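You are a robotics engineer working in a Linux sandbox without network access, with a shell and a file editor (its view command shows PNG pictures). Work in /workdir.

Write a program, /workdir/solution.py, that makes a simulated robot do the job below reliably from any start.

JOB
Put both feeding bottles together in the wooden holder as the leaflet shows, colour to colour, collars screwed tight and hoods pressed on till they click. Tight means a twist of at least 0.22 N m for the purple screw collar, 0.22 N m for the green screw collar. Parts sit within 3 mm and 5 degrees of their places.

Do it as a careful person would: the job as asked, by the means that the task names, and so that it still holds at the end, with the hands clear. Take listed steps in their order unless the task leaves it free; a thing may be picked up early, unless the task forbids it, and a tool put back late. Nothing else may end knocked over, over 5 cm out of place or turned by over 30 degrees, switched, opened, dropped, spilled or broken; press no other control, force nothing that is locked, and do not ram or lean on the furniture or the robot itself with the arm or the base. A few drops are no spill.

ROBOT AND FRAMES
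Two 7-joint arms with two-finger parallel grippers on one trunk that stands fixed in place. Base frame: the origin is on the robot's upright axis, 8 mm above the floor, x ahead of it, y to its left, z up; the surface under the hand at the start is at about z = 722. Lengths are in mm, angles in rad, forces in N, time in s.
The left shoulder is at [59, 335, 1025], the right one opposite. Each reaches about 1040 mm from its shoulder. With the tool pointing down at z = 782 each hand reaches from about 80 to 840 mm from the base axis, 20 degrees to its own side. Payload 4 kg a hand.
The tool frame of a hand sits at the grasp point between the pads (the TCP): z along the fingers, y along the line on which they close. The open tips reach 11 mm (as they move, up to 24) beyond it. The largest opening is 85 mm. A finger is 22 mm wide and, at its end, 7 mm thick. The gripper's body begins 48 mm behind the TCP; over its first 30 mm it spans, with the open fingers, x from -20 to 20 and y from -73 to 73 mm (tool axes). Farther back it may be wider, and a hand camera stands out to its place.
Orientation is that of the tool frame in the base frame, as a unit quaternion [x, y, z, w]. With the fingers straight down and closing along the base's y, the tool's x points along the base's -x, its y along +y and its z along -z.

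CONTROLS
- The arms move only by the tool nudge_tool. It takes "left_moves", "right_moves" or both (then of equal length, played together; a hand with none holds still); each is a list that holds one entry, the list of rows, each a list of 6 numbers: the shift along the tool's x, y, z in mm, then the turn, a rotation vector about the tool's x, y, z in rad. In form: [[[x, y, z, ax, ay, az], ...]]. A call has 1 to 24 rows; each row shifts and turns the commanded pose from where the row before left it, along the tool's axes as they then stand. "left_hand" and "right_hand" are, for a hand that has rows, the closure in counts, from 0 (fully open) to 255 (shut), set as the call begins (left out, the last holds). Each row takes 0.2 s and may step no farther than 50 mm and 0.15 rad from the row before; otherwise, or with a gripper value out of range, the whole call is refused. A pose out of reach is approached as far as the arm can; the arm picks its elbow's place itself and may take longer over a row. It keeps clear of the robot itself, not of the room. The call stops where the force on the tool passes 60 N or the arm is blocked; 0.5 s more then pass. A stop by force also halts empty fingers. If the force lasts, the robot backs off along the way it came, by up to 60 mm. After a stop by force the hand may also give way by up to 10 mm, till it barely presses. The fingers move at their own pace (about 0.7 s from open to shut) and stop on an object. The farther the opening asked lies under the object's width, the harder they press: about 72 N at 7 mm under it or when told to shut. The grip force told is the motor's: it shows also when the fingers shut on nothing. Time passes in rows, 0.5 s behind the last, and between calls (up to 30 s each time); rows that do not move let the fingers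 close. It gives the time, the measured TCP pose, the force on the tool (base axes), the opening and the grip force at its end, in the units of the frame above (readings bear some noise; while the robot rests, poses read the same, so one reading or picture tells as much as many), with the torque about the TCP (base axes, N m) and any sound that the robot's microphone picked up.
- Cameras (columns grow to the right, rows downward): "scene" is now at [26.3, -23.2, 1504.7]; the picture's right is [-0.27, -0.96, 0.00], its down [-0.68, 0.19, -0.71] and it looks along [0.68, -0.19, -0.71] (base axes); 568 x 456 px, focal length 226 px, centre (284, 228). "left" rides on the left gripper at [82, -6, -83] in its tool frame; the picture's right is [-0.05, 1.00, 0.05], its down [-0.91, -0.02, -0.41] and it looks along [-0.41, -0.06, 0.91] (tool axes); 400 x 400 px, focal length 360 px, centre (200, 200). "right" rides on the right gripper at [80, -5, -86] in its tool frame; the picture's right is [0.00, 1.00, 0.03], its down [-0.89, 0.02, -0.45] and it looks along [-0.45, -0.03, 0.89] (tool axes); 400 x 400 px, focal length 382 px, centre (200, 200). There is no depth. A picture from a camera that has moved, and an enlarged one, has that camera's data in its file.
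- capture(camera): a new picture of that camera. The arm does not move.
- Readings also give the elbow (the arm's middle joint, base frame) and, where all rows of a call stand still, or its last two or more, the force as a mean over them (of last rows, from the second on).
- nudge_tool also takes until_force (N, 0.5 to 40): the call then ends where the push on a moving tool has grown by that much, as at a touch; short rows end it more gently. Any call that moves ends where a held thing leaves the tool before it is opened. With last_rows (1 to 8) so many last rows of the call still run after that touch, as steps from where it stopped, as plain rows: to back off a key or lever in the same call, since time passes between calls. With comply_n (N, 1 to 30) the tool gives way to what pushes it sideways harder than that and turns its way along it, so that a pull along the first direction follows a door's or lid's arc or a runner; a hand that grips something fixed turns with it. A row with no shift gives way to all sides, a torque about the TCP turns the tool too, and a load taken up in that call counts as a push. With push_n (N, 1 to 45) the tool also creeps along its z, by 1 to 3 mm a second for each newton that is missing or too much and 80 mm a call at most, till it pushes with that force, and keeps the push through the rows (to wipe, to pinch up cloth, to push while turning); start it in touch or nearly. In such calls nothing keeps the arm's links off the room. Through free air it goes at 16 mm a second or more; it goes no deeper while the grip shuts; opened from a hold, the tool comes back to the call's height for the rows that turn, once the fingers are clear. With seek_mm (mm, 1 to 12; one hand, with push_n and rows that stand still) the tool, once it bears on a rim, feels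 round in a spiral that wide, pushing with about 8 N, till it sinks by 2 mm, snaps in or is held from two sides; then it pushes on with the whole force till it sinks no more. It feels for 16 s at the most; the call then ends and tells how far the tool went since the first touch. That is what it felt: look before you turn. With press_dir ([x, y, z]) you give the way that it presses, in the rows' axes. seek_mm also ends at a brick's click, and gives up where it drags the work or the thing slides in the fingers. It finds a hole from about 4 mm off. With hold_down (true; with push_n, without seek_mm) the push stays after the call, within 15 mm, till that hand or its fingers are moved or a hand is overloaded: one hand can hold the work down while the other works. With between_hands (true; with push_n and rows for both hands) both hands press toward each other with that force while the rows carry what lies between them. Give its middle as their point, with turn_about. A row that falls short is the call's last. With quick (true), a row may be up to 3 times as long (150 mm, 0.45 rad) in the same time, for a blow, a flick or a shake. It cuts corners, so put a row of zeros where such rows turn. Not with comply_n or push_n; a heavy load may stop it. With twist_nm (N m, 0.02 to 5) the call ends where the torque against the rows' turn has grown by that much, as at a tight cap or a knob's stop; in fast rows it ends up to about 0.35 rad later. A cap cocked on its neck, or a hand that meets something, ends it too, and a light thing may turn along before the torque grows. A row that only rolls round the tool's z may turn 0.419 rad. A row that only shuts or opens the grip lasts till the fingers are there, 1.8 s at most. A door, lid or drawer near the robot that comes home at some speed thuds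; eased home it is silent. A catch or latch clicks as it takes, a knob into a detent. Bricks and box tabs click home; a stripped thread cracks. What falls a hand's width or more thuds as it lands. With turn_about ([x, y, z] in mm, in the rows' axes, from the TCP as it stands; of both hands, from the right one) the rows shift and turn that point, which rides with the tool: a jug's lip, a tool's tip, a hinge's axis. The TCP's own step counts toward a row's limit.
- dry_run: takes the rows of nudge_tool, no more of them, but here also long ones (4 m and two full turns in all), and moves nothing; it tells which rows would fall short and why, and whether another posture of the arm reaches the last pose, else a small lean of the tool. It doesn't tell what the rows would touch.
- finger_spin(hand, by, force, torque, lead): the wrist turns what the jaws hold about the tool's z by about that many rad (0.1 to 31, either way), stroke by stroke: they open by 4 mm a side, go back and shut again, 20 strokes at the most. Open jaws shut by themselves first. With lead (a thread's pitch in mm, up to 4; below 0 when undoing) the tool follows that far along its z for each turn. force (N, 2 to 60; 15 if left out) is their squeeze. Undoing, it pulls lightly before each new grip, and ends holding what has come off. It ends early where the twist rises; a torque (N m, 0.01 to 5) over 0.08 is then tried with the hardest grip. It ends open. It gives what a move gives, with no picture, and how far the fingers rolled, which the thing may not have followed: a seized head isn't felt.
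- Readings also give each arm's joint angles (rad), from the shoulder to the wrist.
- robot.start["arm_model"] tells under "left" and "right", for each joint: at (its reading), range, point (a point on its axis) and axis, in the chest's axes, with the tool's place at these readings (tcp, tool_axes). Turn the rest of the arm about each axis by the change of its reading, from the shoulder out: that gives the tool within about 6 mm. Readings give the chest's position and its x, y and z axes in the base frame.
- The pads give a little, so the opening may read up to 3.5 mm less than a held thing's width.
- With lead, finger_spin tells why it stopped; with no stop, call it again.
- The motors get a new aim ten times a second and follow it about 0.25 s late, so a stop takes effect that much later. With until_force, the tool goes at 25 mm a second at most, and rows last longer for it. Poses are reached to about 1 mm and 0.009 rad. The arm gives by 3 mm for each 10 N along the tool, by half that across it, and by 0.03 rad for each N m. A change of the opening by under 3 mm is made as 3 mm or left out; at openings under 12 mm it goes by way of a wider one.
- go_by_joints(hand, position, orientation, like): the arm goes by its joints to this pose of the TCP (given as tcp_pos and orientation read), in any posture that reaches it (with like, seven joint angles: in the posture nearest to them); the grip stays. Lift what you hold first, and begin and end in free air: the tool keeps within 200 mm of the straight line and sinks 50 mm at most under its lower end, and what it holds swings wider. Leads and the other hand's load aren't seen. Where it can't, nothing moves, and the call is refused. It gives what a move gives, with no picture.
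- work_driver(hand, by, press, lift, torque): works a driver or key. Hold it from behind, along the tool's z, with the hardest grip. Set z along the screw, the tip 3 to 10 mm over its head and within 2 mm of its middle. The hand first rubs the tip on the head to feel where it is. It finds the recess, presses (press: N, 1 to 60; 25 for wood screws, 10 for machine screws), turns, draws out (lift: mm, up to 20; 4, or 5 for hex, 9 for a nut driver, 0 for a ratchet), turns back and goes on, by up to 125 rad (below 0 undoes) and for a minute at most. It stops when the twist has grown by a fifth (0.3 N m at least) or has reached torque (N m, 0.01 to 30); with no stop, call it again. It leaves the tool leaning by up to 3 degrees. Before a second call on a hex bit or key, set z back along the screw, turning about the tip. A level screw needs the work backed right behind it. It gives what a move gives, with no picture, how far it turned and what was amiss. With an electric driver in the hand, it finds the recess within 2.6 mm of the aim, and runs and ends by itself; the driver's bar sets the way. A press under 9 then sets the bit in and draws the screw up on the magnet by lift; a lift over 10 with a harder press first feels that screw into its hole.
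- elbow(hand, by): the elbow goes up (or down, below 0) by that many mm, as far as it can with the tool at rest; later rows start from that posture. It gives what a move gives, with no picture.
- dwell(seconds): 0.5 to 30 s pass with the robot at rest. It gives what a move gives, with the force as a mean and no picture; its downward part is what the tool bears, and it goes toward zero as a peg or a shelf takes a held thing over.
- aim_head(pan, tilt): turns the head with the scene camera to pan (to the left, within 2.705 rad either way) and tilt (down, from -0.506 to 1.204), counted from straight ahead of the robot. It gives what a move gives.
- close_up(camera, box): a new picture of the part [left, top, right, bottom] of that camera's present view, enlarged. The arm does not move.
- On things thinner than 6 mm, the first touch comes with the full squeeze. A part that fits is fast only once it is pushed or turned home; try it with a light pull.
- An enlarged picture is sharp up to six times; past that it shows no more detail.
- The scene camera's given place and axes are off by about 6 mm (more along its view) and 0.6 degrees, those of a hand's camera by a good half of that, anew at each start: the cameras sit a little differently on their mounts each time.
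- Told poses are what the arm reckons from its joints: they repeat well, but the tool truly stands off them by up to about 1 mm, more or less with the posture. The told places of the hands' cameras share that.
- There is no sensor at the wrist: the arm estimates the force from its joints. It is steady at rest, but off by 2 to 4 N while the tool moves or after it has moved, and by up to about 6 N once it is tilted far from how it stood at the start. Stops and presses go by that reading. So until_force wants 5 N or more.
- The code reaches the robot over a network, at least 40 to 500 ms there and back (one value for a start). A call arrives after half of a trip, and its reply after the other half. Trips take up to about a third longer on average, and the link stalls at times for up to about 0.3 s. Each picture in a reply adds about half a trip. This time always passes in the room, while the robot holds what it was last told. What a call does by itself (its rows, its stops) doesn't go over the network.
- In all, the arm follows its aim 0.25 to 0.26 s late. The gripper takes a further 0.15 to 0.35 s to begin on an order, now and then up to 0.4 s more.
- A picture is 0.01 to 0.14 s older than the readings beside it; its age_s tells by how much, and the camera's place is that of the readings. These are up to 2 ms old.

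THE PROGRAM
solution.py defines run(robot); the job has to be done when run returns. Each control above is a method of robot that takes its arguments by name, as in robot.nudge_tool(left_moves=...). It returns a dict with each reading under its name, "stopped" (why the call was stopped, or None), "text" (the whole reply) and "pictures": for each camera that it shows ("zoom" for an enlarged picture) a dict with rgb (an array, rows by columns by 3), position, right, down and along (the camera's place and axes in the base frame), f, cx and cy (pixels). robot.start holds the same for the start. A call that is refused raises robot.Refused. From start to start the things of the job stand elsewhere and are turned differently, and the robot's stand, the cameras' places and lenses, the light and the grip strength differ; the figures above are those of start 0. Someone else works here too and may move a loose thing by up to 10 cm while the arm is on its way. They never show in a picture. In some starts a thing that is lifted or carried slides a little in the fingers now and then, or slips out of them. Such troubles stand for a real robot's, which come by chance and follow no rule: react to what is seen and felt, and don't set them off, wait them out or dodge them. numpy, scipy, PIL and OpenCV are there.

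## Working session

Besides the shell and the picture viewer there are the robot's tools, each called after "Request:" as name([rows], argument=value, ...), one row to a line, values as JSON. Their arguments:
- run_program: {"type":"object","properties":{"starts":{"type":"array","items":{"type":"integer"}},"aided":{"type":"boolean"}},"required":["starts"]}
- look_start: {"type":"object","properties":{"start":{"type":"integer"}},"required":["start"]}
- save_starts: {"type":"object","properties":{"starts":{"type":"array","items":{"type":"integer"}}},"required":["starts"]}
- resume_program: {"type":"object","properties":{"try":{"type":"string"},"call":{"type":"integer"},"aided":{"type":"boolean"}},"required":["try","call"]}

Start 0 reads:
clock: 0.0
left_tcp_pos: [503.0, 206.5, 997.9]
left_orientation: [0.0, 1.0, 0.0, 0.001]
left_contact_force: [0.0, 0.0, 0.0]
left_ft_torque: [0.0, 0.0, 0.0]
left_grip_width: 85.3
left_grip_force: 0.0
left_joint angles: [-0.22, 0.511, -0.775, 1.494, 0.365, 1.285, 2.546]
left_elbow: [255.7, 381.0, 1393.9]
right_tcp_pos: [493.5, -227.9, 1017.7]
right_orientation: [0.0, 1.0, 0.001, 0.002]
right_contact_force: [0.0, 0.0, 0.0]
right_ft_torque: [0.0, 0.0, 0.0]
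right_grip_width: 85.3
right_grip_force: 0.1
right_joint angles: [-0.45, 0.595, -1.15, 1.496, 0.546, 1.4, 2.416]
right_elbow: [264.0, -439.0, 1375.9]
chest position: [0.1, 0.1, 1024.6]
chest axes: [[1.0, 0.0, 0.0], [0.0, 1.0, 0.0], [0.0, 0.0, 1.0]]
head pan, tilt: [-0.276, 0.785]
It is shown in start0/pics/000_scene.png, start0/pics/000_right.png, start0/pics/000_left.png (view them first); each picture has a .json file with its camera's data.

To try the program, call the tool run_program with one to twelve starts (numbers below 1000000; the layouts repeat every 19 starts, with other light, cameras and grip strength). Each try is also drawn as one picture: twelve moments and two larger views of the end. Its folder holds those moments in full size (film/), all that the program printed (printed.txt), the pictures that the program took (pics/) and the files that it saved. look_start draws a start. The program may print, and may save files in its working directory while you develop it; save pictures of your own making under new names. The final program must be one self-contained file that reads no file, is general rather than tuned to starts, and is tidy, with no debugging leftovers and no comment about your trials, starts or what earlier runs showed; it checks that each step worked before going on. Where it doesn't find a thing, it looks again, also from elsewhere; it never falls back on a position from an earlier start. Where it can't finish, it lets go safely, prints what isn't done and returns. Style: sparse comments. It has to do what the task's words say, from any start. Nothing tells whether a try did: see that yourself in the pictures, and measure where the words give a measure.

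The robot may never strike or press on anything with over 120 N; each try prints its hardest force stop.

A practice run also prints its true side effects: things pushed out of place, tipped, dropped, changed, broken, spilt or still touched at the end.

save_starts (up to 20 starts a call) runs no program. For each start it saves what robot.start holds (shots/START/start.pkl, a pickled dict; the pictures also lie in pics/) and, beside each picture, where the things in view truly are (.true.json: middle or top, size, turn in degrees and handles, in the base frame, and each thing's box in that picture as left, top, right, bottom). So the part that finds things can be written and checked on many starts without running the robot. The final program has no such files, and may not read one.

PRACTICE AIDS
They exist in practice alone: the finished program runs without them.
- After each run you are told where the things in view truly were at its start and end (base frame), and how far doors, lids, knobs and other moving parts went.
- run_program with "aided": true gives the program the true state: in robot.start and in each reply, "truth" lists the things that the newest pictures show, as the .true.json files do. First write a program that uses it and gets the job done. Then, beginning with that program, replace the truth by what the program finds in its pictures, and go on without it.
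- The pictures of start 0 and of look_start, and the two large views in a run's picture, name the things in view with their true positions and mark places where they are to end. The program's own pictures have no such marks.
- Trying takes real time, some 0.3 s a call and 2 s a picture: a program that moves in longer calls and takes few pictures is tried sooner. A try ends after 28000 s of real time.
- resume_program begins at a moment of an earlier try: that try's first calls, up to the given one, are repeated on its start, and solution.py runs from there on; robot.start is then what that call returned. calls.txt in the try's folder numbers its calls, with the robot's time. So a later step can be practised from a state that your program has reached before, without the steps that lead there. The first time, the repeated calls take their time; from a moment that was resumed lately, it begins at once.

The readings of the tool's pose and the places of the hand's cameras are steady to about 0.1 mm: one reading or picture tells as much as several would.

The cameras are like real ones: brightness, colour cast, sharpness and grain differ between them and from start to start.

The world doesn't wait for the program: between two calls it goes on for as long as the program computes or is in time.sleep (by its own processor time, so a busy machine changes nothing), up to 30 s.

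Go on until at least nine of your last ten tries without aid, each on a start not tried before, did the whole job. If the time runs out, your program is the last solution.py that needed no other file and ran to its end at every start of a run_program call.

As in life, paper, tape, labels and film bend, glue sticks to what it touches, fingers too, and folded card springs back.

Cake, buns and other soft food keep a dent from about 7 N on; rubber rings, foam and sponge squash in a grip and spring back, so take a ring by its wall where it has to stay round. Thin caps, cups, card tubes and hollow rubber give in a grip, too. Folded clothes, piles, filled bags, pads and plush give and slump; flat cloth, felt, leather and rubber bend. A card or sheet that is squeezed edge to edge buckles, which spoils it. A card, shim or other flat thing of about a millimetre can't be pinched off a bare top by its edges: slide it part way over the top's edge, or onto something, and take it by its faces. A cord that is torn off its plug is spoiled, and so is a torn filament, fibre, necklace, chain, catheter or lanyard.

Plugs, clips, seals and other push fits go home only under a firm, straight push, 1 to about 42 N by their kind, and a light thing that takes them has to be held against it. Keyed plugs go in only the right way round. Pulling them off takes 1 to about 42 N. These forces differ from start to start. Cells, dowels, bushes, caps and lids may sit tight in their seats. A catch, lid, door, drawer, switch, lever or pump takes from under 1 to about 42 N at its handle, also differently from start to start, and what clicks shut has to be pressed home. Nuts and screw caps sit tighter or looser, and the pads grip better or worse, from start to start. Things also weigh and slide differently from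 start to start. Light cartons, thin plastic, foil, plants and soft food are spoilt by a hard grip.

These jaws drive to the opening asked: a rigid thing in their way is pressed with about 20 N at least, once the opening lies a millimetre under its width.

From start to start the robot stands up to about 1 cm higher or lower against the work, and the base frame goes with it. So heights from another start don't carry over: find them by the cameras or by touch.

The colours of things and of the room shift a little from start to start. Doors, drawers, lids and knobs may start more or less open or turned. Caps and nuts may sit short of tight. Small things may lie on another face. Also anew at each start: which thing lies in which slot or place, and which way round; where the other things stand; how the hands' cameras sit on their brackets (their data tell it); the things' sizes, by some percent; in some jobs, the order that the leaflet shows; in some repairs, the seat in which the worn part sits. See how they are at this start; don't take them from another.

```bash
cd /workdir; ls -laR . | head -50; cat start0/pics/*.json; nproc; free -g; python3 -V
```

```text
.:
total 16
drwxr-xr-x  4 agent agent 4096 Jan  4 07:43 .
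drwxr-xr-x 22 root  root  4096 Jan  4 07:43 ..
drwxr-xr-x  2 agent agent 4096 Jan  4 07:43 pics
drwxr-xr-x  3 agent agent 4096 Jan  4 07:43 start0

./pics:
total 8
drwxr-xr-x 2 agent agent 4096 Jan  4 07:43 .
drwxr-xr-x 4 agent agent 4096 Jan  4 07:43 ..

./start0:
total 12
drwxr-xr-x 3 agent agent 4096 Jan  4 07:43 .
drwxr-xr-x 4 agent agent 4096 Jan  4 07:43 ..
drwxr-xr-x 2 agent agent 4096 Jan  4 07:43 pics

./start0/pics:
total 812
drwxr-xr-x 2 agent agent   4096 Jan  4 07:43 .
drwxr-xr-x 3 agent agent   4096 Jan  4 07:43 ..
-rw-r--r-- 1 agent agent    197 Jan  1  1970 000_left.json
-rw-r--r-- 1 agent agent 206566 Jan  1  1970 000_left.png
-rw-r--r-- 1 agent agent    198 Jan  1  1970 000_right.json
-rw-r--r-- 1 agent agent 222811 Jan  1  1970 000_right.png
-rw-r--r-- 1 agent agent    196 Jan  1  1970 000_scene.json
-rw-r--r-- 1 agent agent 373946 Jan  1  1970 000_scene.png
{"position": [421.6, 202.3, 1081.8], "right": [0.0462, 0.9978, -0.0482], "down": [0.9128, -0.0226, 0.4079], "along": [0.406, -0.0629, -0.9117], "f": 359.7, "cx": 200.0, "cy": 200.0, "age_s": 0.049}{"position": [414.8, -234.8, 1102.7], "right": [-0.003, 0.9996, -0.0286], "down": [0.8918, 0.0155, 0.4522], "along": [0.4525, -0.0241, -0.8914], "f": 382.1, "cx": 200.0, "cy": 200.0, "age_s": 0.021}{"position": [26.3, -23.2, 1504.7], "right": [-0.2718, -0.9624, 0.0], "down": [-0.6802, 0.1921, -0.7074], "along": [0.6808, -0.1923, -0.7068], "f": 226.1, "cx": 284.0, "cy": 228.0, "age_s": 0.044}2
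               total        used        free      shared  buff/cache   available
Mem:               3           0           3           0           0           3
Swap:              0           0           0
Python 3.13.15
```

View /workdir/start0/pics/000_scene.png

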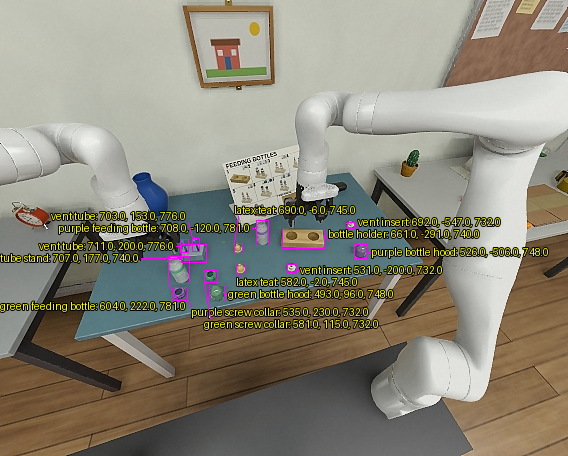

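View /workdir/start0/pics/000_right.png

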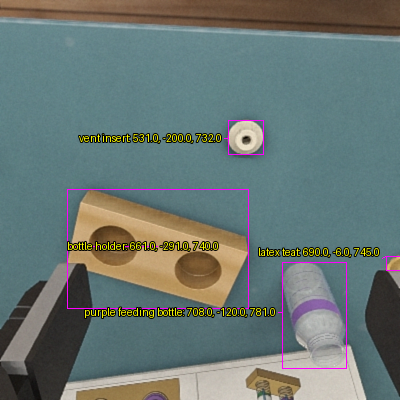

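View /workdir/start0/pics/000_left.png

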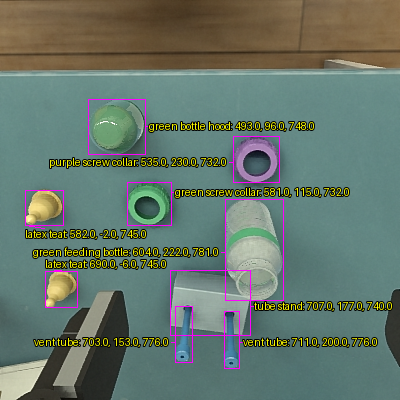

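```bash
cd /workdir; cat > solution.py <<'E'
def run(robot):
    s=robot.start
    print(s.keys()); print(s['text']); print(s.get('truth')); print(s['arm_model'])
    r=robot.nudge_tool(right_moves=[[[0,-45,0,0,0,0]]*6],left_moves=[[[0,45,0,0,0,0]]*6])
    print(r['text'], r.keys(), r['pictures'].keys())
    r=robot.close_up(camera='scene',box=[215,135,325,225])
    print(r['text'], r['pictures']['zoom']['rgb'].shape)
    r=robot.close_up(camera='scene',box=[220,145,280,205])
    r=robot.close_up(camera='scene',box=[260,140,320,200])
    r=robot.close_up(camera='scene',box=[160,220,260,310])
    r=robot.close_up(camera='scene',box=[150,200,390,320])
    print(r['text'], r['pictures']['zoom']['rgb'].shape)
E
```

```text
(no output)
```

Request:
run_program(starts=[0], aided=true)

```text
start 0: the program ran to its end; ended at 3 s after 6 calls; force stops 0; side effects: none; picture: runs/001_start0/film.png
truly, at the start (base frame, mm): bottle holder middle [661.0, -291.0, 740.0], turned -108.0 degrees; purple feeding bottle middle [708.0, -120.0, 781.0], turned -160.0 degrees; vent insert middle [692.0, -547.0, 732.0], turned -44.0 degrees; vent tube middle [711.0, 200.0, 776.0], turned -41.0 degrees; latex teat middle [582.0, -2.0, 745.0], turned -78.0 degrees; green feeding bottle middle [604.0, 222.0, 781.0], turned -10.0 degrees; vent insert middle [531.0, -200.0, 732.0], turned 100.0 degrees; vent tube middle [703.0, 153.0, 776.0], turned 67.0 degrees; latex teat middle [690.0, -6.0, 745.0], turned -16.0 degrees; purple screw collar middle [535.0, 230.0, 732.0], turned -81.0 degrees; purple bottle hood middle [526.0, -506.0, 748.0], turned 28.0 degrees; green screw collar middle [581.0, 115.0, 732.0], turned 89.0 degrees; green bottle hood middle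 [493.0, 96.0, 748.0], turned -167.0 degrees; tube stand middle [707.0, 177.0, 740.0], turned -99.0 degrees
truly, at the end (base frame, mm): bottle holder middle [661.0, -291.0, 740.0], turned -108.0 degrees; purple feeding bottle middle [708.0, -120.0, 781.0], turned -160.0 degrees; vent insert middle [692.0, -547.0, 732.0], turned -44.0 degrees; vent tube middle [711.0, 200.0, 776.0], turned -41.0 degrees; latex teat middle [582.0, -2.0, 745.0], turned -78.0 degrees; green feeding bottle middle [604.0, 222.0, 781.0], turned -10.0 degrees; vent insert middle [531.0, -200.0, 732.0], turned 100.0 degrees; vent tube middle [703.0, 153.0, 776.0], turned 67.0 degrees; latex teat middle [690.0, -6.0, 745.0], turned -16.0 degrees; purple screw collar middle [535.0, 230.0, 732.0], turned -81.0 degrees; purple bottle hood middle [526.0, -506.0, 748.0], turned 28.0 degrees; green screw collar middle [581.0, 115.0, 732.0], turned 89.0 degrees; green bottle hood middle [493.0, 96.0, 748.0], turned -167.0 degrees; tube stand middle [707.0, 177.0, 740.0], turned -99.0 degrees
.0]], 'slides': [False, False, False, False, False, False, False], 'tcp': [502.9, 206.5, -26.9], 'tool_axes': [[-1.0, -0.0004, -0.001], [-0.0004, 1.0, -0.0005], [0.001, -0.0005, -1.0]]}, 'right': {'at': [-0.45047, 0.59568, -1.15035, 1.49592, 0.54699, 1.40028, 2.41623], 'range': [[-3.05433, 3.05433], [-2.19911, 2.19911], [-3.05433, 3.05433], [0.03491, 2.53073], [-3.05433, 3.05433], [-2.04204, 2.04204], [-3.05433, 3.05433]], 'point': [[60.0, -330.0, -128.4], [57.7, -334.8, 0.0], [161.1, -392.0, 174.2], [264.2, -438.9, 351.6], [414.7, -298.0, 320.1], [492.7, -228.6, 302.5], [493.1, -228.2, 135.0]], 'axis': [[0.0, 0.0, 1.0], [0.4354, 0.9002, 0.0], [-0.505, 0.2443, -0.8278], [-0.5026, 0.6965, 0.5121], [-0.7375, -0.6545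, 0.1665], [-0.6639, 0.7478, -0.0009], [-0.003, -0.0015, 1.0]], 'slides': [False, False, False, False, False, False, False], 'tcp': [493.5, -228.0, -7.0], 'tool_axes': [[-1.0, -0.0007, -0.003], [-0.0007, 1.0, 0.0015], [0.003, 0.0015, -1.0]]}}
clock: 2.5
left_tcp_pos: [503.3, 474.9, 998.0]
left_orientation: [0.0, 1.0, 0.0, 0.001]
left_contact_force: [0.8, -0.7, -0.7]
left_ft_torque: [-0.03, 0.15, -0.01]
left_grip_width: 85.3
left_grip_force: 0.1
left_joint angles: [-0.906, 0.607, -1.004, 1.466, 0.515, 1.347, 3.012]
left_elbow: [199.0, 519.8, 1372.9]
right_tcp_pos: [493.7, -498.2, 1017.7]
right_orientation: [0.0, 1.0, 0.0, 0.002]
right_contact_force: [0.1, 0.4, -0.6]
right_ft_torque: [-0.19, 0.03, 0.21]
right_grip_width: 85.3
right_grip_force: 0.0
right_joint angles: [-1.025, 0.667, -1.192, 1.428, 0.616, 1.454, 2.985]
right_elbow: [185.1, -553.1, 1359.0]
left joints allow a turn about the tool's z of: [0.524, -6.283]
right joints allow a turn about the tool's z of: [6.283, -0.524]
chest position: [0.1, 0.1, 1024.6]
chest axes: [[1.0, 0.0, 0.0], [0.0, 1.0, 0.0], [0.0, 0.0, 1.0]]
head pan, tilt: [-0.276, 0.785] dict_keys(['stopped', 'text', 'clock', 'left_tcp_pos', 'left_orientation', 'left_contact_force', 'left_ft_torque', 'left_grip_width', 'left_grip_force', 'left_joint angles', 'left_elbow', 'right_tcp_pos', 'right_orientation', 'right_contact_force', 'right_ft_torque', 'right_grip_width', 'right_grip_force', 'right_joint angles', 'right_elbow', "left joints allow a turn about the tool's z of", "right joints allow a turn about the tool's z of", 'chest position', 'chest axes', 'head pan, tilt', 'truth', 'pictures']) dict_keys([])
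5.07 times; it has an f, cx and cy of its own (456, 568, 3)
2.37 times; it has an f, cx and cy of its own (456, 568, 3)
```

Request:
save_starts(starts=[0,1,2,3,4,5,6,7])

```text
shots/0: start.pkl, pics/000_scene.true.json, pics/000_right.true.json, pics/000_left.true.json
shots/1: start.pkl, pics/000_scene.true.json, pics/000_right.true.json, pics/000_left.true.json
shots/2: start.pkl, pics/000_scene.true.json, pics/000_right.true.json, pics/000_left.true.json
shots/3: start.pkl, pics/000_scene.true.json, pics/000_right.true.json, pics/000_left.true.json
shots/4: start.pkl, pics/000_scene.true.json, pics/000_right.true.json, pics/000_left.true.json
shots/5: start.pkl, pics/000_scene.true.json, pics/000_right.true.json, pics/000_left.true.json
shots/6: start.pkl, pics/000_scene.true.json, pics/000_right.true.json, pics/000_left.true.json
shots/7: start.pkl, pics/000_scene.true.json, pics/000_right.true.json, pics/000_left.true.json
```

```bash
cd /workdir; ls -R runs/001_start0; cat runs/001_start0/printed.txt | head -c 9000; cat runs/001_start0/calls.txt
```

```text
runs/001_start0:
calls.txt
film
film.png
pics
printed.txt
solution.py

runs/001_start0/film:
00_0s.png
01_0s.png
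02_0s.png
03_0s.png
04_0s.png
05_0s.png
06_3s.png
07_3s.png
08_3s.png
09_3s.png
10_3s.png
11_3s.png

runs/001_start0/pics:
000_left.json
000_left.png
000_right.json
000_right.png
000_scene.json
000_scene.png
002_zoom.json
002_zoom.png
003_zoom.json
003_zoom.png
004_zoom.json
004_zoom.png
005_zoom.json
005_zoom.png
006_zoom.json
006_zoom.png
dict_keys(['stopped', 'text', 'clock', 'left_tcp_pos', 'left_orientation', 'left_contact_force', 'left_ft_torque', 'left_grip_width', 'left_grip_force', 'left_joint angles', 'left_elbow', 'right_tcp_pos', 'right_orientation', 'right_contact_force', 'right_ft_torque', 'right_grip_width', 'right_grip_force', 'right_joint angles', 'right_elbow', 'chest position', 'chest axes', 'head pan, tilt', 'truth', 'pictures', 'arm_model'])
clock: 0.0
left_tcp_pos: [503.0, 206.5, 997.9]
left_orientation: [0.0, 1.0, 0.0, 0.001]
left_contact_force: [0.0, 0.0, 0.0]
left_ft_torque: [0.0, 0.0, 0.0]
left_grip_width: 85.3
left_grip_force: 0.0
left_joint angles: [-0.22, 0.511, -0.775, 1.494, 0.365, 1.285, 2.546]
left_elbow: [255.7, 381.0, 1393.9]
right_tcp_pos: [493.5, -227.9, 1017.7]
right_orientation: [0.0, 1.0, 0.001, 0.002]
right_contact_force: [0.0, 0.0, 0.0]
right_ft_torque: [0.0, 0.0, 0.0]
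right_grip_width: 85.3
right_grip_force: 0.1
right_joint angles: [-0.45, 0.595, -1.15, 1.496, 0.546, 1.4, 2.416]
right_elbow: [264.0, -439.0, 1375.9]
chest position: [0.1, 0.1, 1024.6]
chest axes: [[1.0, 0.0, 0.0], [0.0, 1.0, 0.0], [0.0, 0.0, 1.0]]
head pan, tilt: [-0.276, 0.785]
[{'name': 'bottle holder', 'centre': [661.0, -291.0, 740.0], 'size': [183.0, 83.0, 35.0], 'yaw': -108.0, 'tilt': 0, 'foot_top_z': [722.0, 757.0]}, {'name': 'purple feeding bottle', 'centre': [708.0, -120.0, 781.0], 'size': [50.0, 50.0, 117.0], 'yaw': -160.0, 'tilt': 0, 'foot_top_z': [722.0, 840.0]}, {'name': 'vent insert', 'centre': [692.0, -547.0, 732.0], 'size': [34.0, 34.0, 19.0], 'yaw': -44.0, 'tilt': 0, 'foot_top_z': [723.0, 742.0]}, {'name': 'vent tube', 'centre': [711.0, 200.0, 776.0], 'size': [14.0, 14.0, 96.0], 'yaw': -41.0, 'tilt': 0, 'foot_top_z': [728.0, 824.0]}, {'name': 'latex teat', 'centre': [582.0, -2.0, 745.0], 'size': [34.0, 34.0, 44.0], 'yaw': -78.0, 'tilt': 0, 'foot_top_z': [722.0, 767.0]}, {'name': 'green feeding bottle', 'centre': [604.0, 222.0, 781.0], 'size': [50.0, 50.0, 117.0], 'yaw': -10.0, 'tilt': 0, 'foot_top_z': [722.0, 840.0]}, {'name': 'vent insert', 'centre': [531.0, -200.0, 732.0], 'size': [34.0, 34.0, 19.0], 'yaw': 100.0, 'tilt': 0, 'foot_top_z': [723.0, 742.0]}, {'name': 'vent tube', 'centre': [703.0, 153.0, 776.0], 'size': [14.0, 14.0, 96.0], 'yaw': 67.0, 'tilt': 0, 'foot_top_z': [728.0, 824.0]}, {'name': 'latex teat', 'centre': [690.0, -6.0, 745.0], 'size': [34.0, 34.0, 44.0], 'yaw': -16.0, 'tilt': 0, 'foot_top_z': [722.0, 767.0]}, {'name': 'purple screw collar', 'centre': [535.0, 230.0, 732.0], 'size': [45.0, 45.0, 18.0], 'yaw': -81.0, 'tilt': 0, 'foot_top_z': [722.0, 741.0]}, {'name': 'purple bottle hood', 'centre': [526.0, -506.0, 748.0], 'size': [46.0,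 46.0, 52.0], 'yaw': 28.0, 'tilt': 0, 'foot_top_z': [723.0, 774.0]}, {'name': 'green screw collar', 'centre': [581.0, 115.0, 732.0], 'size': [45.0, 45.0, 18.0], 'yaw': 89.0, 'tilt': 0, 'foot_top_z': [722.0, 741.0]}, {'name': 'green bottle hood', 'centre': [493.0, 96.0, 748.0], 'size': [46.0, 46.0, 52.0], 'yaw': -167.0, 'tilt': 0, 'foot_top_z': [723.0, 774.0]}, {'name': 'tube stand', 'centre': [707.0, 177.0, 740.0], 'size': [87.0, 58.0, 35.0], 'yaw': -99.0, 'tilt': 0, 'foot_top_z': [722.0, 757.0]}]
{'left': {'at': [-0.21991, 0.51156, -0.7751, 1.494, 0.3653, 1.28386, 2.54678], 'range': [[-3.05433, 3.05433], [-2.19911, 2.19911], [-3.05433, 3.05433], [0.03491, 2.53073], [-3.05433, 3.05433], [-2.04204, 2.04204], [-3.05433, 3.05433]], 'point': [[60.0, 330.0, -128.4], [58.8, 335.2, 0.0], [158.0, 363.9, 183.4], [255.7, 381.1, 369.1], [418.6, 263.8, 312.5], [502.7, 206.8, 282.6], [502.7, 206.6, 115.2]], 'axis': [[0.0, 0.0, -1.0], [-0.2182, 0.9759, 0.0], [0.4778, 0.1068, 0.872], [0.4397, 0.8302, -0.3426], [0.7949, -0.5373, -0.2819], [0.56, 0.8285, 0.0002], [0.001, -0.0005, -1.0]], 'slides': [False, False, False, False, False, False, False], 'tcp': [502.9, 206.5, -26.9], 'tool_axes': [[-1.0, -0.0004, -0.001], [-0.0004, 1.0, -0.0005], [0.001, -0.0005, -1.0]]}, 'right': {'at': [-0.45047, 0.59568, -1.15035, 1.49592, 0.54699, 1.40028, 2.41623], 'range': [[-3.05433, 3.05433], [-2.19911, 2.19911], [-3.05433, 3.05433], [0.03491, 2.53073], [-3.05433, 3.05433], [-2.04204, 2.04204], [-3.05433, 3.05433]], 'point': [[60.0, -330.0, -128.4], [57.7, -334.8, 0.0], [161.1, -392.0, 174.2], [264.2, -438.9, 351.6], [414.7, -298.0, 320.1], [492.7, -228.6, 302.5], [493.1, -228.2, 135.0]], 'axis': [[0.0, 0.0, 1.0], [0.4354, 0.9002, 0.0], [-0.505, 0.2443, -0.8278], [-0.5026, 0.6965, 0.5121], [-0.7375, -0.6545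, 0.1665], [-0.6639, 0.7478, -0.0009], [-0.003, -0.0015, 1.0]], 'slides': [False, False, False, False, False, False, False], 'tcp': [493.5, -228.0, -7.0], 'tool_axes': [[-1.0, -0.0007, -0.003], [-0.0007, 1.0, 0.0015], [0.003, 0.0015, -1.0]]}}
clock: 2.5
left_tcp_pos: [503.3, 474.9, 998.0]
left_orientation: [0.0, 1.0, 0.0, 0.001]
left_contact_force: [0.8, -0.7, -0.7]
left_ft_torque: [-0.03, 0.15, -0.01]
left_grip_width: 85.3
left_grip_force: 0.1
left_joint angles: [-0.906, 0.607, -1.004, 1.466, 0.515, 1.347, 3.012]
left_elbow: [199.0, 519.8, 1372.9]
right_tcp_pos: [493.7, -498.2, 1017.7]
right_orientation: [0.0, 1.0, 0.0, 0.002]
right_contact_force: [0.1, 0.4, -0.6]
right_ft_torque: [-0.19, 0.03, 0.21]
right_grip_width: 85.3
right_grip_force: 0.0
right_joint angles: [-1.025, 0.667, -1.192, 1.428, 0.616, 1.454, 2.985]
right_elbow: [185.1, -553.1, 1359.0]
left joints allow a turn about the tool's z of: [0.524, -6.283]
right joints allow a turn about the tool's z of: [6.283, -0.524]
chest position: [0.1, 0.1, 1024.6]
chest axes: [[1.0, 0.0, 0.0], [0.0, 1.0, 0.0], [0.0, 0.0, 1.0]]
head pan, tilt: [-0.276, 0.785] dict_keys(['stopped', 'text', 'clock', 'left_tcp_pos', 'left_orientation', 'left_contact_force', 'left_ft_torque', 'left_grip_width', 'left_grip_force', 'left_joint angles', 'left_elbow', 'right_tcp_pos', 'right_orientation', 'right_contact_force', 'right_ft_torque', 'right_grip_width', 'right_grip_force', 'right_joint angles', 'right_elbow', "left joints allow a turn about the tool's z of", "right joints allow a turn about the tool's z of", 'chest position', 'chest axes', 'head pan, tilt', 'truth', 'pictures']) dict_keys([])
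5.07 times; it has an f, cx and cy of its own (456, 568, 3)
2.37 times; it has an f, cx and cy of its own (456, 568, 3)
1 2.5 s nudge_tool
2 2.6 s close_up
3 2.8 s close_up
4 3.0 s close_up
5 3.1 s close_up
6 3.3 s close_up
```

View /workdir/runs/001_start0/film.png

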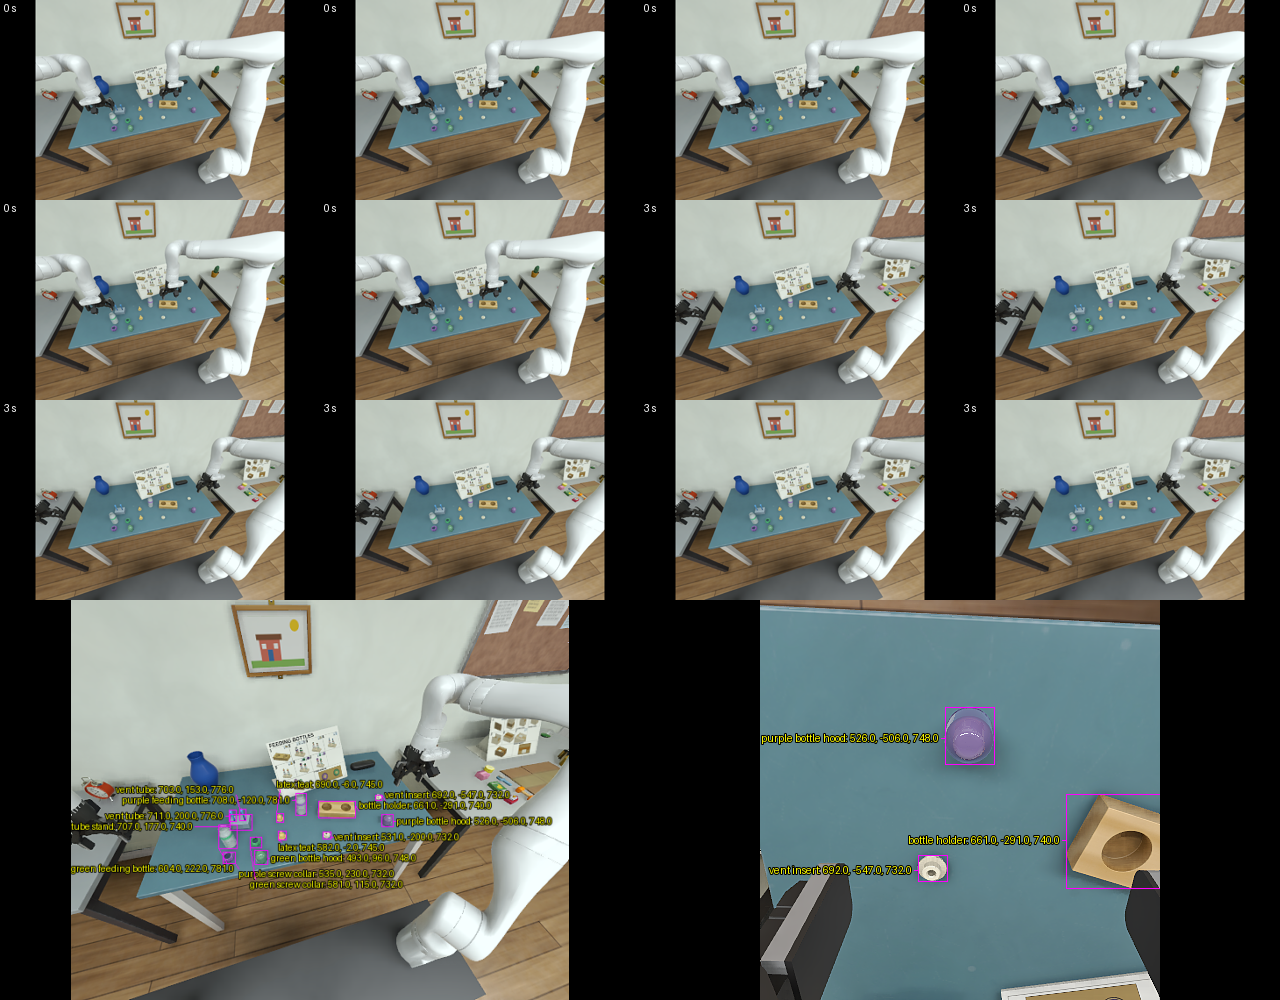

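View /workdir/runs/001_start0/pics/002_zoom.png

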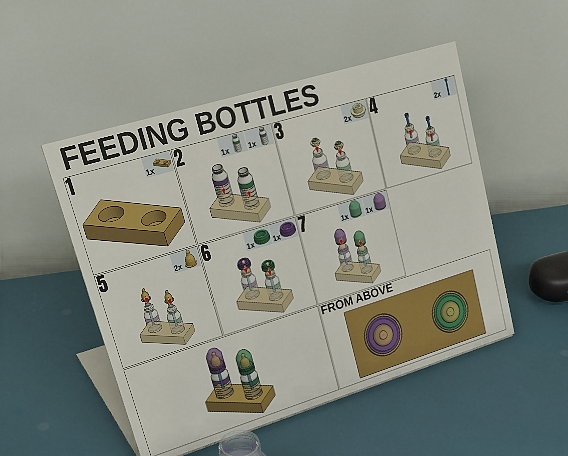

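View /workdir/runs/001_start0/pics/005_zoom.png

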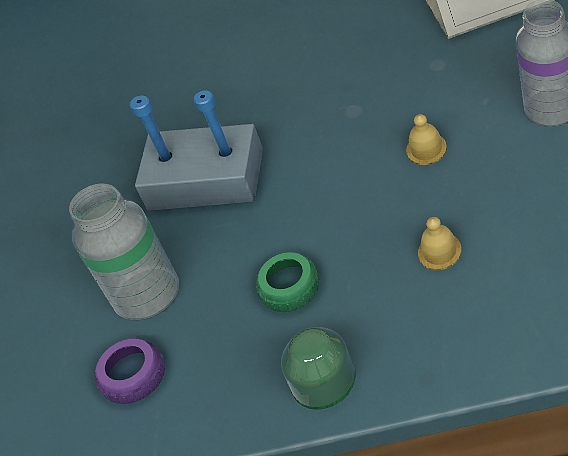

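View /workdir/runs/001_start0/pics/006_zoom.png

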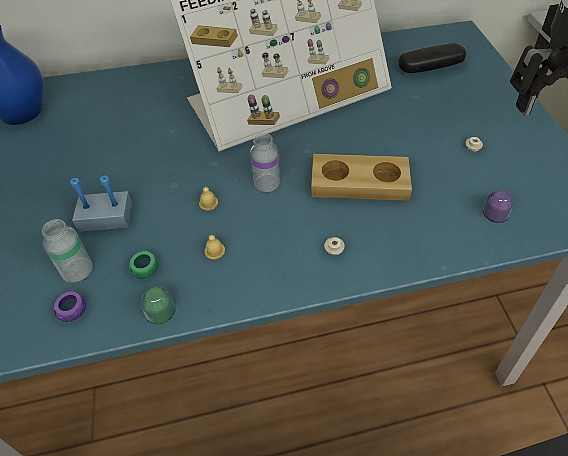

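```bash
cd /workdir; cat shots/1/pics/000_scene.true.json | head -c 1500; echo; python3 -c "
import json,pickle,numpy as np
from PIL import Image
ims=[]
for s in range(8):
    t=json.load(open(f'shots/{s}/pics/000_scene.true.json'))
    st=pickle.load(open(f'shots/{s}/start.pkl','rb'))
    print(s, st['left_tcp_pos'],st['right_tcp_pos'],st['head pan, tilt'],st['left_joint angles'],st['right_joint angles'])
    if isinstance(t,dict): print(t.keys()); t=t.get('things',t)
    for o in t: print('   ',o['name'],o['centre'],o['size'],o['yaw'],o['tilt'],o['foot_top_z'])
    ims.append(st['pictures']['scene']['rgb'])
Image.fromarray(np.vstack([np.hstack(ims[1:4]),np.hstack(ims[4:7])])).save('m.png')
"
```

```text
{"time_s": 0.0, "things": [{"name": "bottle holder", "centre": [652.0, -223.0, 741.0], "size": [180.0, 82.0, 34.0], "yaw": 103.0, "tilt": 0, "foot_top_z": [724.0, 758.0], "box": [291, 181, 346, 215]}, {"name": "purple feeding bottle", "centre": [846.0, -485.0, 782.0], "size": [49.0, 49.0, 116.0], "yaw": -159.0, "tilt": 0, "foot_top_z": [724.0, 840.0]}, {"name": "vent insert", "centre": [539.0, 9.0, 734.0], "size": [34.0, 34.0, 19.0], "yaw": -45.0, "tilt": 0, "foot_top_z": [724.0, 743.0], "box": [254, 228, 263, 236]}, {"name": "vent tube", "centre": [783.0, 205.0, 777.0], "size": [14.0, 14.0, 95.0], "yaw": -17.0, "tilt": 0, "foot_top_z": [730.0, 825.0], "box": [194, 167, 202, 183]}, {"name": "latex teat", "centre": [747.0, -266.0, 746.0], "size": [34.0, 34.0, 44.0], "yaw": -39.0, "tilt": 0, "foot_top_z": [724.0, 768.0], "box": [319, 173, 327, 184]}, {"name": "green feeding bottle", "centre": [636.0, 215.0, 782.0], "size": [49.0, 49.0, 116.0], "yaw": 92.0, "tilt": 0, "foot_top_z": [724.0, 840.0], "box": [184, 193, 206, 223]}, {"name": "vent insert", "centre": [542.0, -391.0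, 734.0], "size": [34.0, 34.0, 19.0], "yaw": 79.0, "tilt": 0, "foot_top_z": [724.0, 743.0], "box": [366, 213, 376, 221]}, {"name": "vent tube", "centre": [758.0, 165.0, 777.0], "size": [14.0, 14.0, 95.0], "yaw": 129.0, "tilt": 0, "foot_top_z": [730.0, 825.0], "box": [205, 171, 212, 186]}, {"name": "latex teat", "centre": [498.0, 281.0, 746.0], "size": [34.0, 34.0, 44.0], "yaw": 151.0, "tilt": 0, "foot_top_z":
0 [503.0, 206.5, 997.9] [493.5, -227.9, 1017.7] [-0.276, 0.785] [-0.22, 0.511, -0.775, 1.494, 0.365, 1.285, 2.546] [-0.45, 0.595, -1.15, 1.496, 0.546, 1.4, 2.416]
dict_keys(['time_s', 'things'])
    bottle holder [661.0, -291.0, 740.0] [183.0, 83.0, 35.0] -108.0 0 [722.0, 757.0]
    purple feeding bottle [708.0, -120.0, 781.0] [50.0, 50.0, 117.0] -160.0 0 [722.0, 840.0]
    vent insert [692.0, -547.0, 732.0] [34.0, 34.0, 19.0] -44.0 0 [723.0, 742.0]
    vent tube [711.0, 200.0, 776.0] [14.0, 14.0, 96.0] -41.0 0 [728.0, 824.0]
    latex teat [582.0, -2.0, 745.0] [34.0, 34.0, 44.0] -78.0 0 [722.0, 767.0]
    green feeding bottle [604.0, 222.0, 781.0] [50.0, 50.0, 117.0] -10.0 0 [722.0, 840.0]
    vent insert [531.0, -200.0, 732.0] [34.0, 34.0, 19.0] 100.0 0 [723.0, 742.0]
    vent tube [703.0, 153.0, 776.0] [14.0, 14.0, 96.0] 67.0 0 [728.0, 824.0]
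    latex teat [690.0, -6.0, 745.0] [34.0, 34.0, 44.0] -16.0 0 [722.0, 767.0]
    purple screw collar [535.0, 230.0, 732.0] [45.0, 45.0, 18.0] -81.0 0 [722.0, 741.0]
    purple bottle hood [526.0, -506.0, 748.0] [46.0, 46.0, 52.0] 28.0 0 [723.0, 774.0]
    green screw collar [581.0, 115.0, 732.0] [45.0, 45.0, 18.0] 89.0 0 [722.0, 741.0]
    green bottle hood [493.0, 96.0, 748.0] [46.0, 46.0, 52.0] -167.0 0 [723.0, 774.0]
    tube stand [707.0, 177.0, 740.0] [87.0, 58.0, 35.0] -99.0 0 [722.0, 757.0]
1 [497.6, 218.4, 975.0] [464.1, -283.6, 1029.2] [-0.152, 0.963] [-0.34, 0.578, -0.949, 1.566, 0.487, 1.251, 2.452] [-0.726, 0.677, -1.482, 1.59, 0.675, 1.499, 2.353]
dict_keys(['time_s', 'things'])
    bottle holder [652.0, -223.0, 741.0] [180.0, 82.0, 34.0] 103.0 0 [724.0, 758.0]
    purple feeding bottle [846.0, -485.0, 782.0] [49.0, 49.0, 116.0] -159.0 0 [724.0, 840.0]
    vent insert [539.0, 9.0, 734.0] [34.0, 34.0, 19.0] -45.0 0 [724.0, 743.0]
    vent tube [783.0, 205.0, 777.0] [14.0, 14.0, 95.0] -17.0 0 [730.0, 825.0]
    latex teat [747.0, -266.0, 746.0] [34.0, 34.0, 44.0] -39.0 0 [724.0, 768.0]
    green feeding bottle [636.0, 215.0, 782.0] [49.0, 49.0, 116.0] 92.0 0 [724.0, 840.0]
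    vent insert [542.0, -391.0, 734.0] [34.0, 34.0, 19.0] 79.0 0 [724.0, 743.0]
    vent tube [758.0, 165.0, 777.0] [14.0, 14.0, 95.0] 129.0 0 [730.0, 825.0]
    latex teat [498.0, 281.0, 746.0] [34.0, 34.0, 44.0] 151.0 0 [724.0, 768.0]
    purple screw collar [475.0, 73.0, 733.0] [45.0, 45.0, 18.0] -77.0 0 [724.0, 742.0]
    purple bottle hood [656.0, 0.0, 750.0] [46.0, 46.0, 51.0] -172.0 0 [724.0, 775.0]
    green screw collar [462.0, -345.0, 733.0] [45.0, 45.0, 18.0] -68.0 0 [724.0, 742.0]
    green bottle hood [605.0, 347.0, 750.0] [46.0, 46.0, 51.0] 25.0 0 [724.0, 775.0]
    tube stand [771.0, 185.0, 741.0] [85.0, 57.0, 34.0] -122.0 0 [724.0, 758.0]
2 [437.1, 142.8, 1081.7] [514.9, -173.5, 1006.3] [-0.141, 0.888] [0.093, 0.305, -0.51, 1.422, 0.148, 1.454, 2.541] [-0.086, 0.534, -0.689, 1.4, 0.339, 1.328, 2.527]
dict_keys(['time_s', 'things'])
    bottle holder [701.0, -307.0, 751.0] [177.0, 80.0, 33.0] 97.0 0 [734.0, 767.0]
    purple feeding bottle [500.0, 247.0, 791.0] [48.0, 48.0, 113.0] -92.0 0 [734.0, 847.0]
    vent insert [783.0, 171.0, 743.0] [33.0, 33.0, 19.0] 25.0 0 [734.0, 753.0]
    vent tube [708.0, 346.0, 786.0] [14.0, 14.0, 93.0] 176.0 0 [740.0, 833.0]
    latex teat [537.0, -115.0, 755.0] [33.0, 33.0, 43.0] 6.0 0 [734.0, 777.0]
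    green feeding bottle [583.0, -537.0, 791.0] [48.0, 48.0, 113.0] 170.0 0 [734.0, 847.0]
    vent insert [510.0, -38.0, 743.0] [33.0, 33.0, 19.0] -46.0 0 [734.0, 753.0]
    vent tube [707.0, 300.0, 786.0] [14.0, 14.0, 93.0] -128.0 0 [740.0, 833.0]
    latex teat [631.0, -78.0, 755.0] [33.0, 33.0, 43.0] -176.0 0 [734.0, 777.0]
    purple screw collar [628.0, 14.0, 743.0] [44.0, 44.0, 18.0] 172.0 0 [734.0, 752.0]
    purple bottle hood [566.0, 258.0, 759.0] [45.0, 45.0, 50.0] 109.0 0 [734.0, 784.0]
    green screw collar [466.0, -257.0, 743.0] [44.0, 44.0, 18.0] -172.0 0 [734.0, 752.0]
    green bottle hood [676.0, 204.0, 759.0] [45.0, 45.0, 50.0] -51.0 0 [734.0, 784.0]
3 [429.8, 163.0, 1081.2] [468.1, -277.0, 1031.9] [-0.354, 0.942] [-0.024, 0.279, -0.6, 1.47, 0.157, 1.44, 2.564] [-0.696, 0.663, -1.45, 1.569, 0.661, 1.496, 2.361]
dict_keys(['time_s', 'things'])
    bottle holder [540.0, -209.0, 749.0] [204.0, 92.0, 39.0] -89.0 0 [729.0, 768.0]
    purple feeding bottle [439.0, -144.0, 795.0] [56.0, 56.0, 131.0] 158.0 0 [729.0, 860.0]
    vent insert [392.0, -377.0, 740.0] [38.0, 38.0, 21.0] -158.0 0 [730.0, 751.0]
    vent tube [770.0, 190.0, 790.0] [16.0, 16.0, 107.0] -157.0 0 [736.0, 843.0]
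    latex teat [693.0, -280.0, 754.0] [38.0, 38.0, 49.0] -55.0 0 [729.0, 779.0]
    green feeding bottle [388.0, -501.0, 795.0] [56.0, 56.0, 131.0] -64.0 0 [729.0, 860.0]
    vent insert [384.0, -299.0, 740.0] [38.0, 38.0, 21.0] 84.0 0 [730.0, 751.0]
    vent tube [795.0, 142.0, 790.0] [16.0, 16.0, 107.0] 108.0 0 [736.0, 843.0]
    latex teat [647.0, -508.0, 754.0] [38.0, 38.0, 49.0] 162.0 0 [729.0, 779.0]
    purple screw collar [558.0, 230.0, 740.0] [50.0, 50.0, 21.0] -94.0 0 [729.0, 750.0]
    purple bottle hood [476.0, 56.0, 758.0] [52.0, 52.0, 58.0] -102.0 0 [729.0, 787.0]
    green screw collar [703.0, -98.0, 740.0] [50.0, 50.0, 21.0] 72.0 0 [729.0, 750.0]
    green bottle hood [636.0, 43.0, 758.0] [52.0, 52.0, 58.0] -101.0 0 [729.0, 787.0]
4 [446.7, 107.3, 1037.1] [483.6, -248.8, 1077.1] [0.035, 0.944] [0.126, 0.403, -0.59, 1.454, 0.225, 1.353, 2.416] [-0.517, 0.524, -1.189, 1.389, 0.483, 1.543, 2.506]
dict_keys(['time_s', 'things'])
    bottle holder [688.0, -16.0, 756.0] [184.0, 83.0, 35.0] 12.0 0 [738.0, 773.0]
    purple feeding bottle [550.0, 350.0, 797.0] [50.0, 50.0, 118.0] 112.0 0 [738.0, 857.0]
    vent insert [776.0, 202.0, 748.0] [35.0, 35.0, 19.0] 18.0 0 [738.0, 758.0]
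    vent tube [668.0, 181.0, 792.0] [15.0, 15.0, 97.0] -78.0 0 [744.0, 841.0]
    latex teat [715.0, 343.0, 760.0] [35.0, 35.0, 45.0] 41.0 0 [738.0, 783.0]
    green feeding bottle [619.0, -260.0, 797.0] [50.0, 50.0, 118.0] 9.0 0 [738.0, 857.0]
    vent insert [669.0, -153.0, 748.0] [35.0, 35.0, 19.0] 37.0 0 [738.0, 758.0]
    vent tube [703.0, 147.0, 792.0] [15.0, 15.0, 97.0] -9.0 0 [744.0, 841.0]
    latex teat [576.0, 250.0, 760.0] [35.0, 35.0, 45.0] -83.0 0 [738.0, 783.0]
    purple screw collar [639.0, -371.0, 747.0] [46.0, 46.0, 19.0] -122.0 0 [738.0, 757.0]
    purple bottle hood [515.0, -193.0, 764.0] [47.0, 47.0, 52.0] 128.0 0 [738.0, 791.0]
    green screw collar [488.0, 103.0, 747.0] [46.0, 46.0, 19.0] -151.0 0 [738.0, 757.0]
    green bottle hood [721.0, -267.0, 764.0] [47.0, 47.0, 52.0] -157.0 0 [738.0, 791.0]
    tube stand [685.0, 164.0, 756.0] [87.0, 58.0, 35.0] -44.0 0 [738.0, 773.0]
5 [447.6, 105.3, 1076.4] [540.7, -396.6, 1021.3] [-0.276, 0.867] [0.208, 0.368, -0.475, 1.347, 0.168, 1.464, 2.47] [0.492, 0.614, 1.127, 1.395, -0.552, 1.471, -2.527]
dict_keys(['time_s', 'things'])
    bottle holder [577.0, -165.0, 755.0] [178.0, 81.0, 34.0] -96.0 0 [738.0, 772.0]
    purple feeding bottle [826.0, 186.0, 795.0] [49.0, 49.0, 115.0] 74.0 0 [738.0, 853.0]
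    vent insert [541.0, 45.0, 747.0] [33.0, 33.0, 19.0] -25.0 0 [738.0, 757.0]
    vent tube [713.0, 236.0, 791.0] [14.0, 14.0, 94.0] 14.0 0 [744.0, 838.0]
    latex teat [511.0, 92.0, 760.0] [33.0, 33.0, 43.0] -84.0 0 [738.0, 781.0]
    green feeding bottle [436.0, -475.0, 795.0] [49.0, 49.0, 115.0] -138.0 0 [738.0, 853.0]
    vent insert [451.0, -297.0, 747.0] [33.0, 33.0, 19.0] 121.0 0 [738.0, 757.0]
    vent tube [725.0, 191.0, 791.0] [14.0, 14.0, 94.0] 168.0 0 [744.0, 838.0]
    latex teat [608.0, -297.0, 760.0] [33.0, 33.0, 43.0] 142.0 0 [738.0, 781.0]
    purple screw collar [578.0, 255.0, 747.0] [44.0, 44.0, 18.0] -128.0 0 [738.0, 756.0]
    purple bottle hood [724.0, 75.0, 763.0] [45.0, 45.0, 51.0] 81.0 0 [738.0, 789.0]
    green screw collar [448.0, -129.0, 747.0] [44.0, 44.0, 18.0] 115.0 0 [738.0, 756.0]
    green bottle hood [533.0, -429.0, 763.0] [45.0, 45.0, 51.0] -18.0 0 [738.0, 789.0]
    leaflet [829.0, -216.0, 867.0] [408.0, 187.0, 258.0] -79.0 0 [738.0, 996.0]
    tube stand [719.0, 213.0, 755.0] [85.0, 56.0, 34.0] -76.0 0 [738.0, 772.0]
6 [528.9, 336.7, 985.6] [527.9, -127.2, 994.9] [0.098, 0.93] [-0.454, 0.525, -0.7, 1.487, 0.347, 1.255, 2.854] [0.052, 0.595, -0.627, 1.318, 0.344, 1.337, 2.468]
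dict_keys(['time_s', 'things'])
    bottle holder [605.0, -58.0, 740.0] [196.0, 89.0, 37.0] -171.0 0 [721.0, 758.0]
    purple feeding bottle [504.0, 461.0, 784.0] [54.0, 54.0, 126.0] -8.0 0 [721.0, 847.0]
    vent insert [463.0, 113.0, 732.0] [37.0, 37.0, 21.0] 160.0 0 [721.0, 742.0]
    vent tube [629.0, 451.0, 779.0] [16.0, 16.0, 103.0] -43.0 0 [727.0, 831.0]
    latex teat [616.0, 135.0, 745.0] [37.0, 37.0, 48.0] 94.0 0 [721.0, 769.0]
    green feeding bottle [569.0, -302.0, 784.0] [54.0, 54.0, 126.0] 152.0 0 [721.0, 847.0]
    vent insert [653.0, -181.0, 732.0] [37.0, 37.0, 21.0] -28.0 0 [721.0, 742.0]
    vent tube [628.0, 399.0, 779.0] [16.0, 16.0, 103.0] 32.0 0 [727.0, 831.0]
    latex teat [718.0, -238.0, 745.0] [37.0, 37.0, 48.0] 155.0 0 [721.0, 769.0]
    purple screw collar [491.0, 260.0, 731.0] [49.0, 49.0, 20.0] -28.0 0 [721.0, 741.0]
    purple bottle hood [619.0, 268.0, 749.0] [50.0, 50.0, 56.0] -35.0 0 [721.0, 777.0]
    green screw collar [636.0, -315.0, 731.0] [49.0, 49.0, 20.0] -73.0 0 [721.0, 741.0]
    green bottle hood [686.0, 264.0, 749.0] [50.0, 50.0, 56.0] 60.0 0 [721.0, 777.0]
    tube stand [628.0, 425.0, 740.0] [93.0, 62.0, 37.0] -91.0 0 [721.0, 758.0]
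7 [373.7, 44.4, 1044.9] [560.9, -396.5, 1000.7] [-0.194, 0.852] [0.56, 0.298, -0.239, 1.517, 0.072, 1.333, 2.337] [0.463, 0.681, 1.119, 1.365, -0.606, 1.459, -2.515]
dict_keys(['time_s', 'things'])
    bottle holder [710.0, -30.0, 748.0] [199.0, 90.0, 38.0] 74.0 0 [729.0, 766.0]
    purple feeding bottle [620.0, -275.0, 792.0] [54.0, 54.0, 128.0] -118.0 0 [729.0, 856.0]
    vent insert [652.0, -529.0, 739.0] [37.0, 37.0, 21.0] 89.0 0 [729.0, 750.0]
    vent tube [703.0, 216.0, 787.0] [16.0, 16.0, 105.0] 163.0 0 [735.0, 840.0]
    latex teat [538.0, -273.0, 753.0] [37.0, 37.0, 48.0] -83.0 0 [729.0, 777.0]
    green feeding bottle [874.0, 154.0, 792.0] [54.0, 54.0, 128.0] -2.0 0 [729.0, 856.0]
    vent insert [525.0, -404.0, 739.0] [37.0, 37.0, 21.0] -24.0 0 [729.0, 750.0]
    vent tube [699.0, 163.0, 787.0] [16.0, 16.0, 105.0] 150.0 0 [735.0, 840.0]
    latex teat [482.0, -206.0, 753.0] [37.0, 37.0, 48.0] -178.0 0 [729.0, 777.0]
    purple screw collar [790.0, -219.0, 739.0] [49.0, 49.0, 20.0] -127.0 0 [729.0, 749.0]
    purple bottle hood [623.0, 65.0, 757.0] [50.0, 50.0, 56.0] -27.0 0 [729.0, 785.0]
    green screw collar [530.0, 162.0, 739.0] [49.0, 49.0, 20.0] 133.0 0 [729.0, 749.0]
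    green bottle hood [486.0, -522.0, 757.0] [50.0, 50.0, 56.0] -72.0 0 [729.0, 785.0]
```

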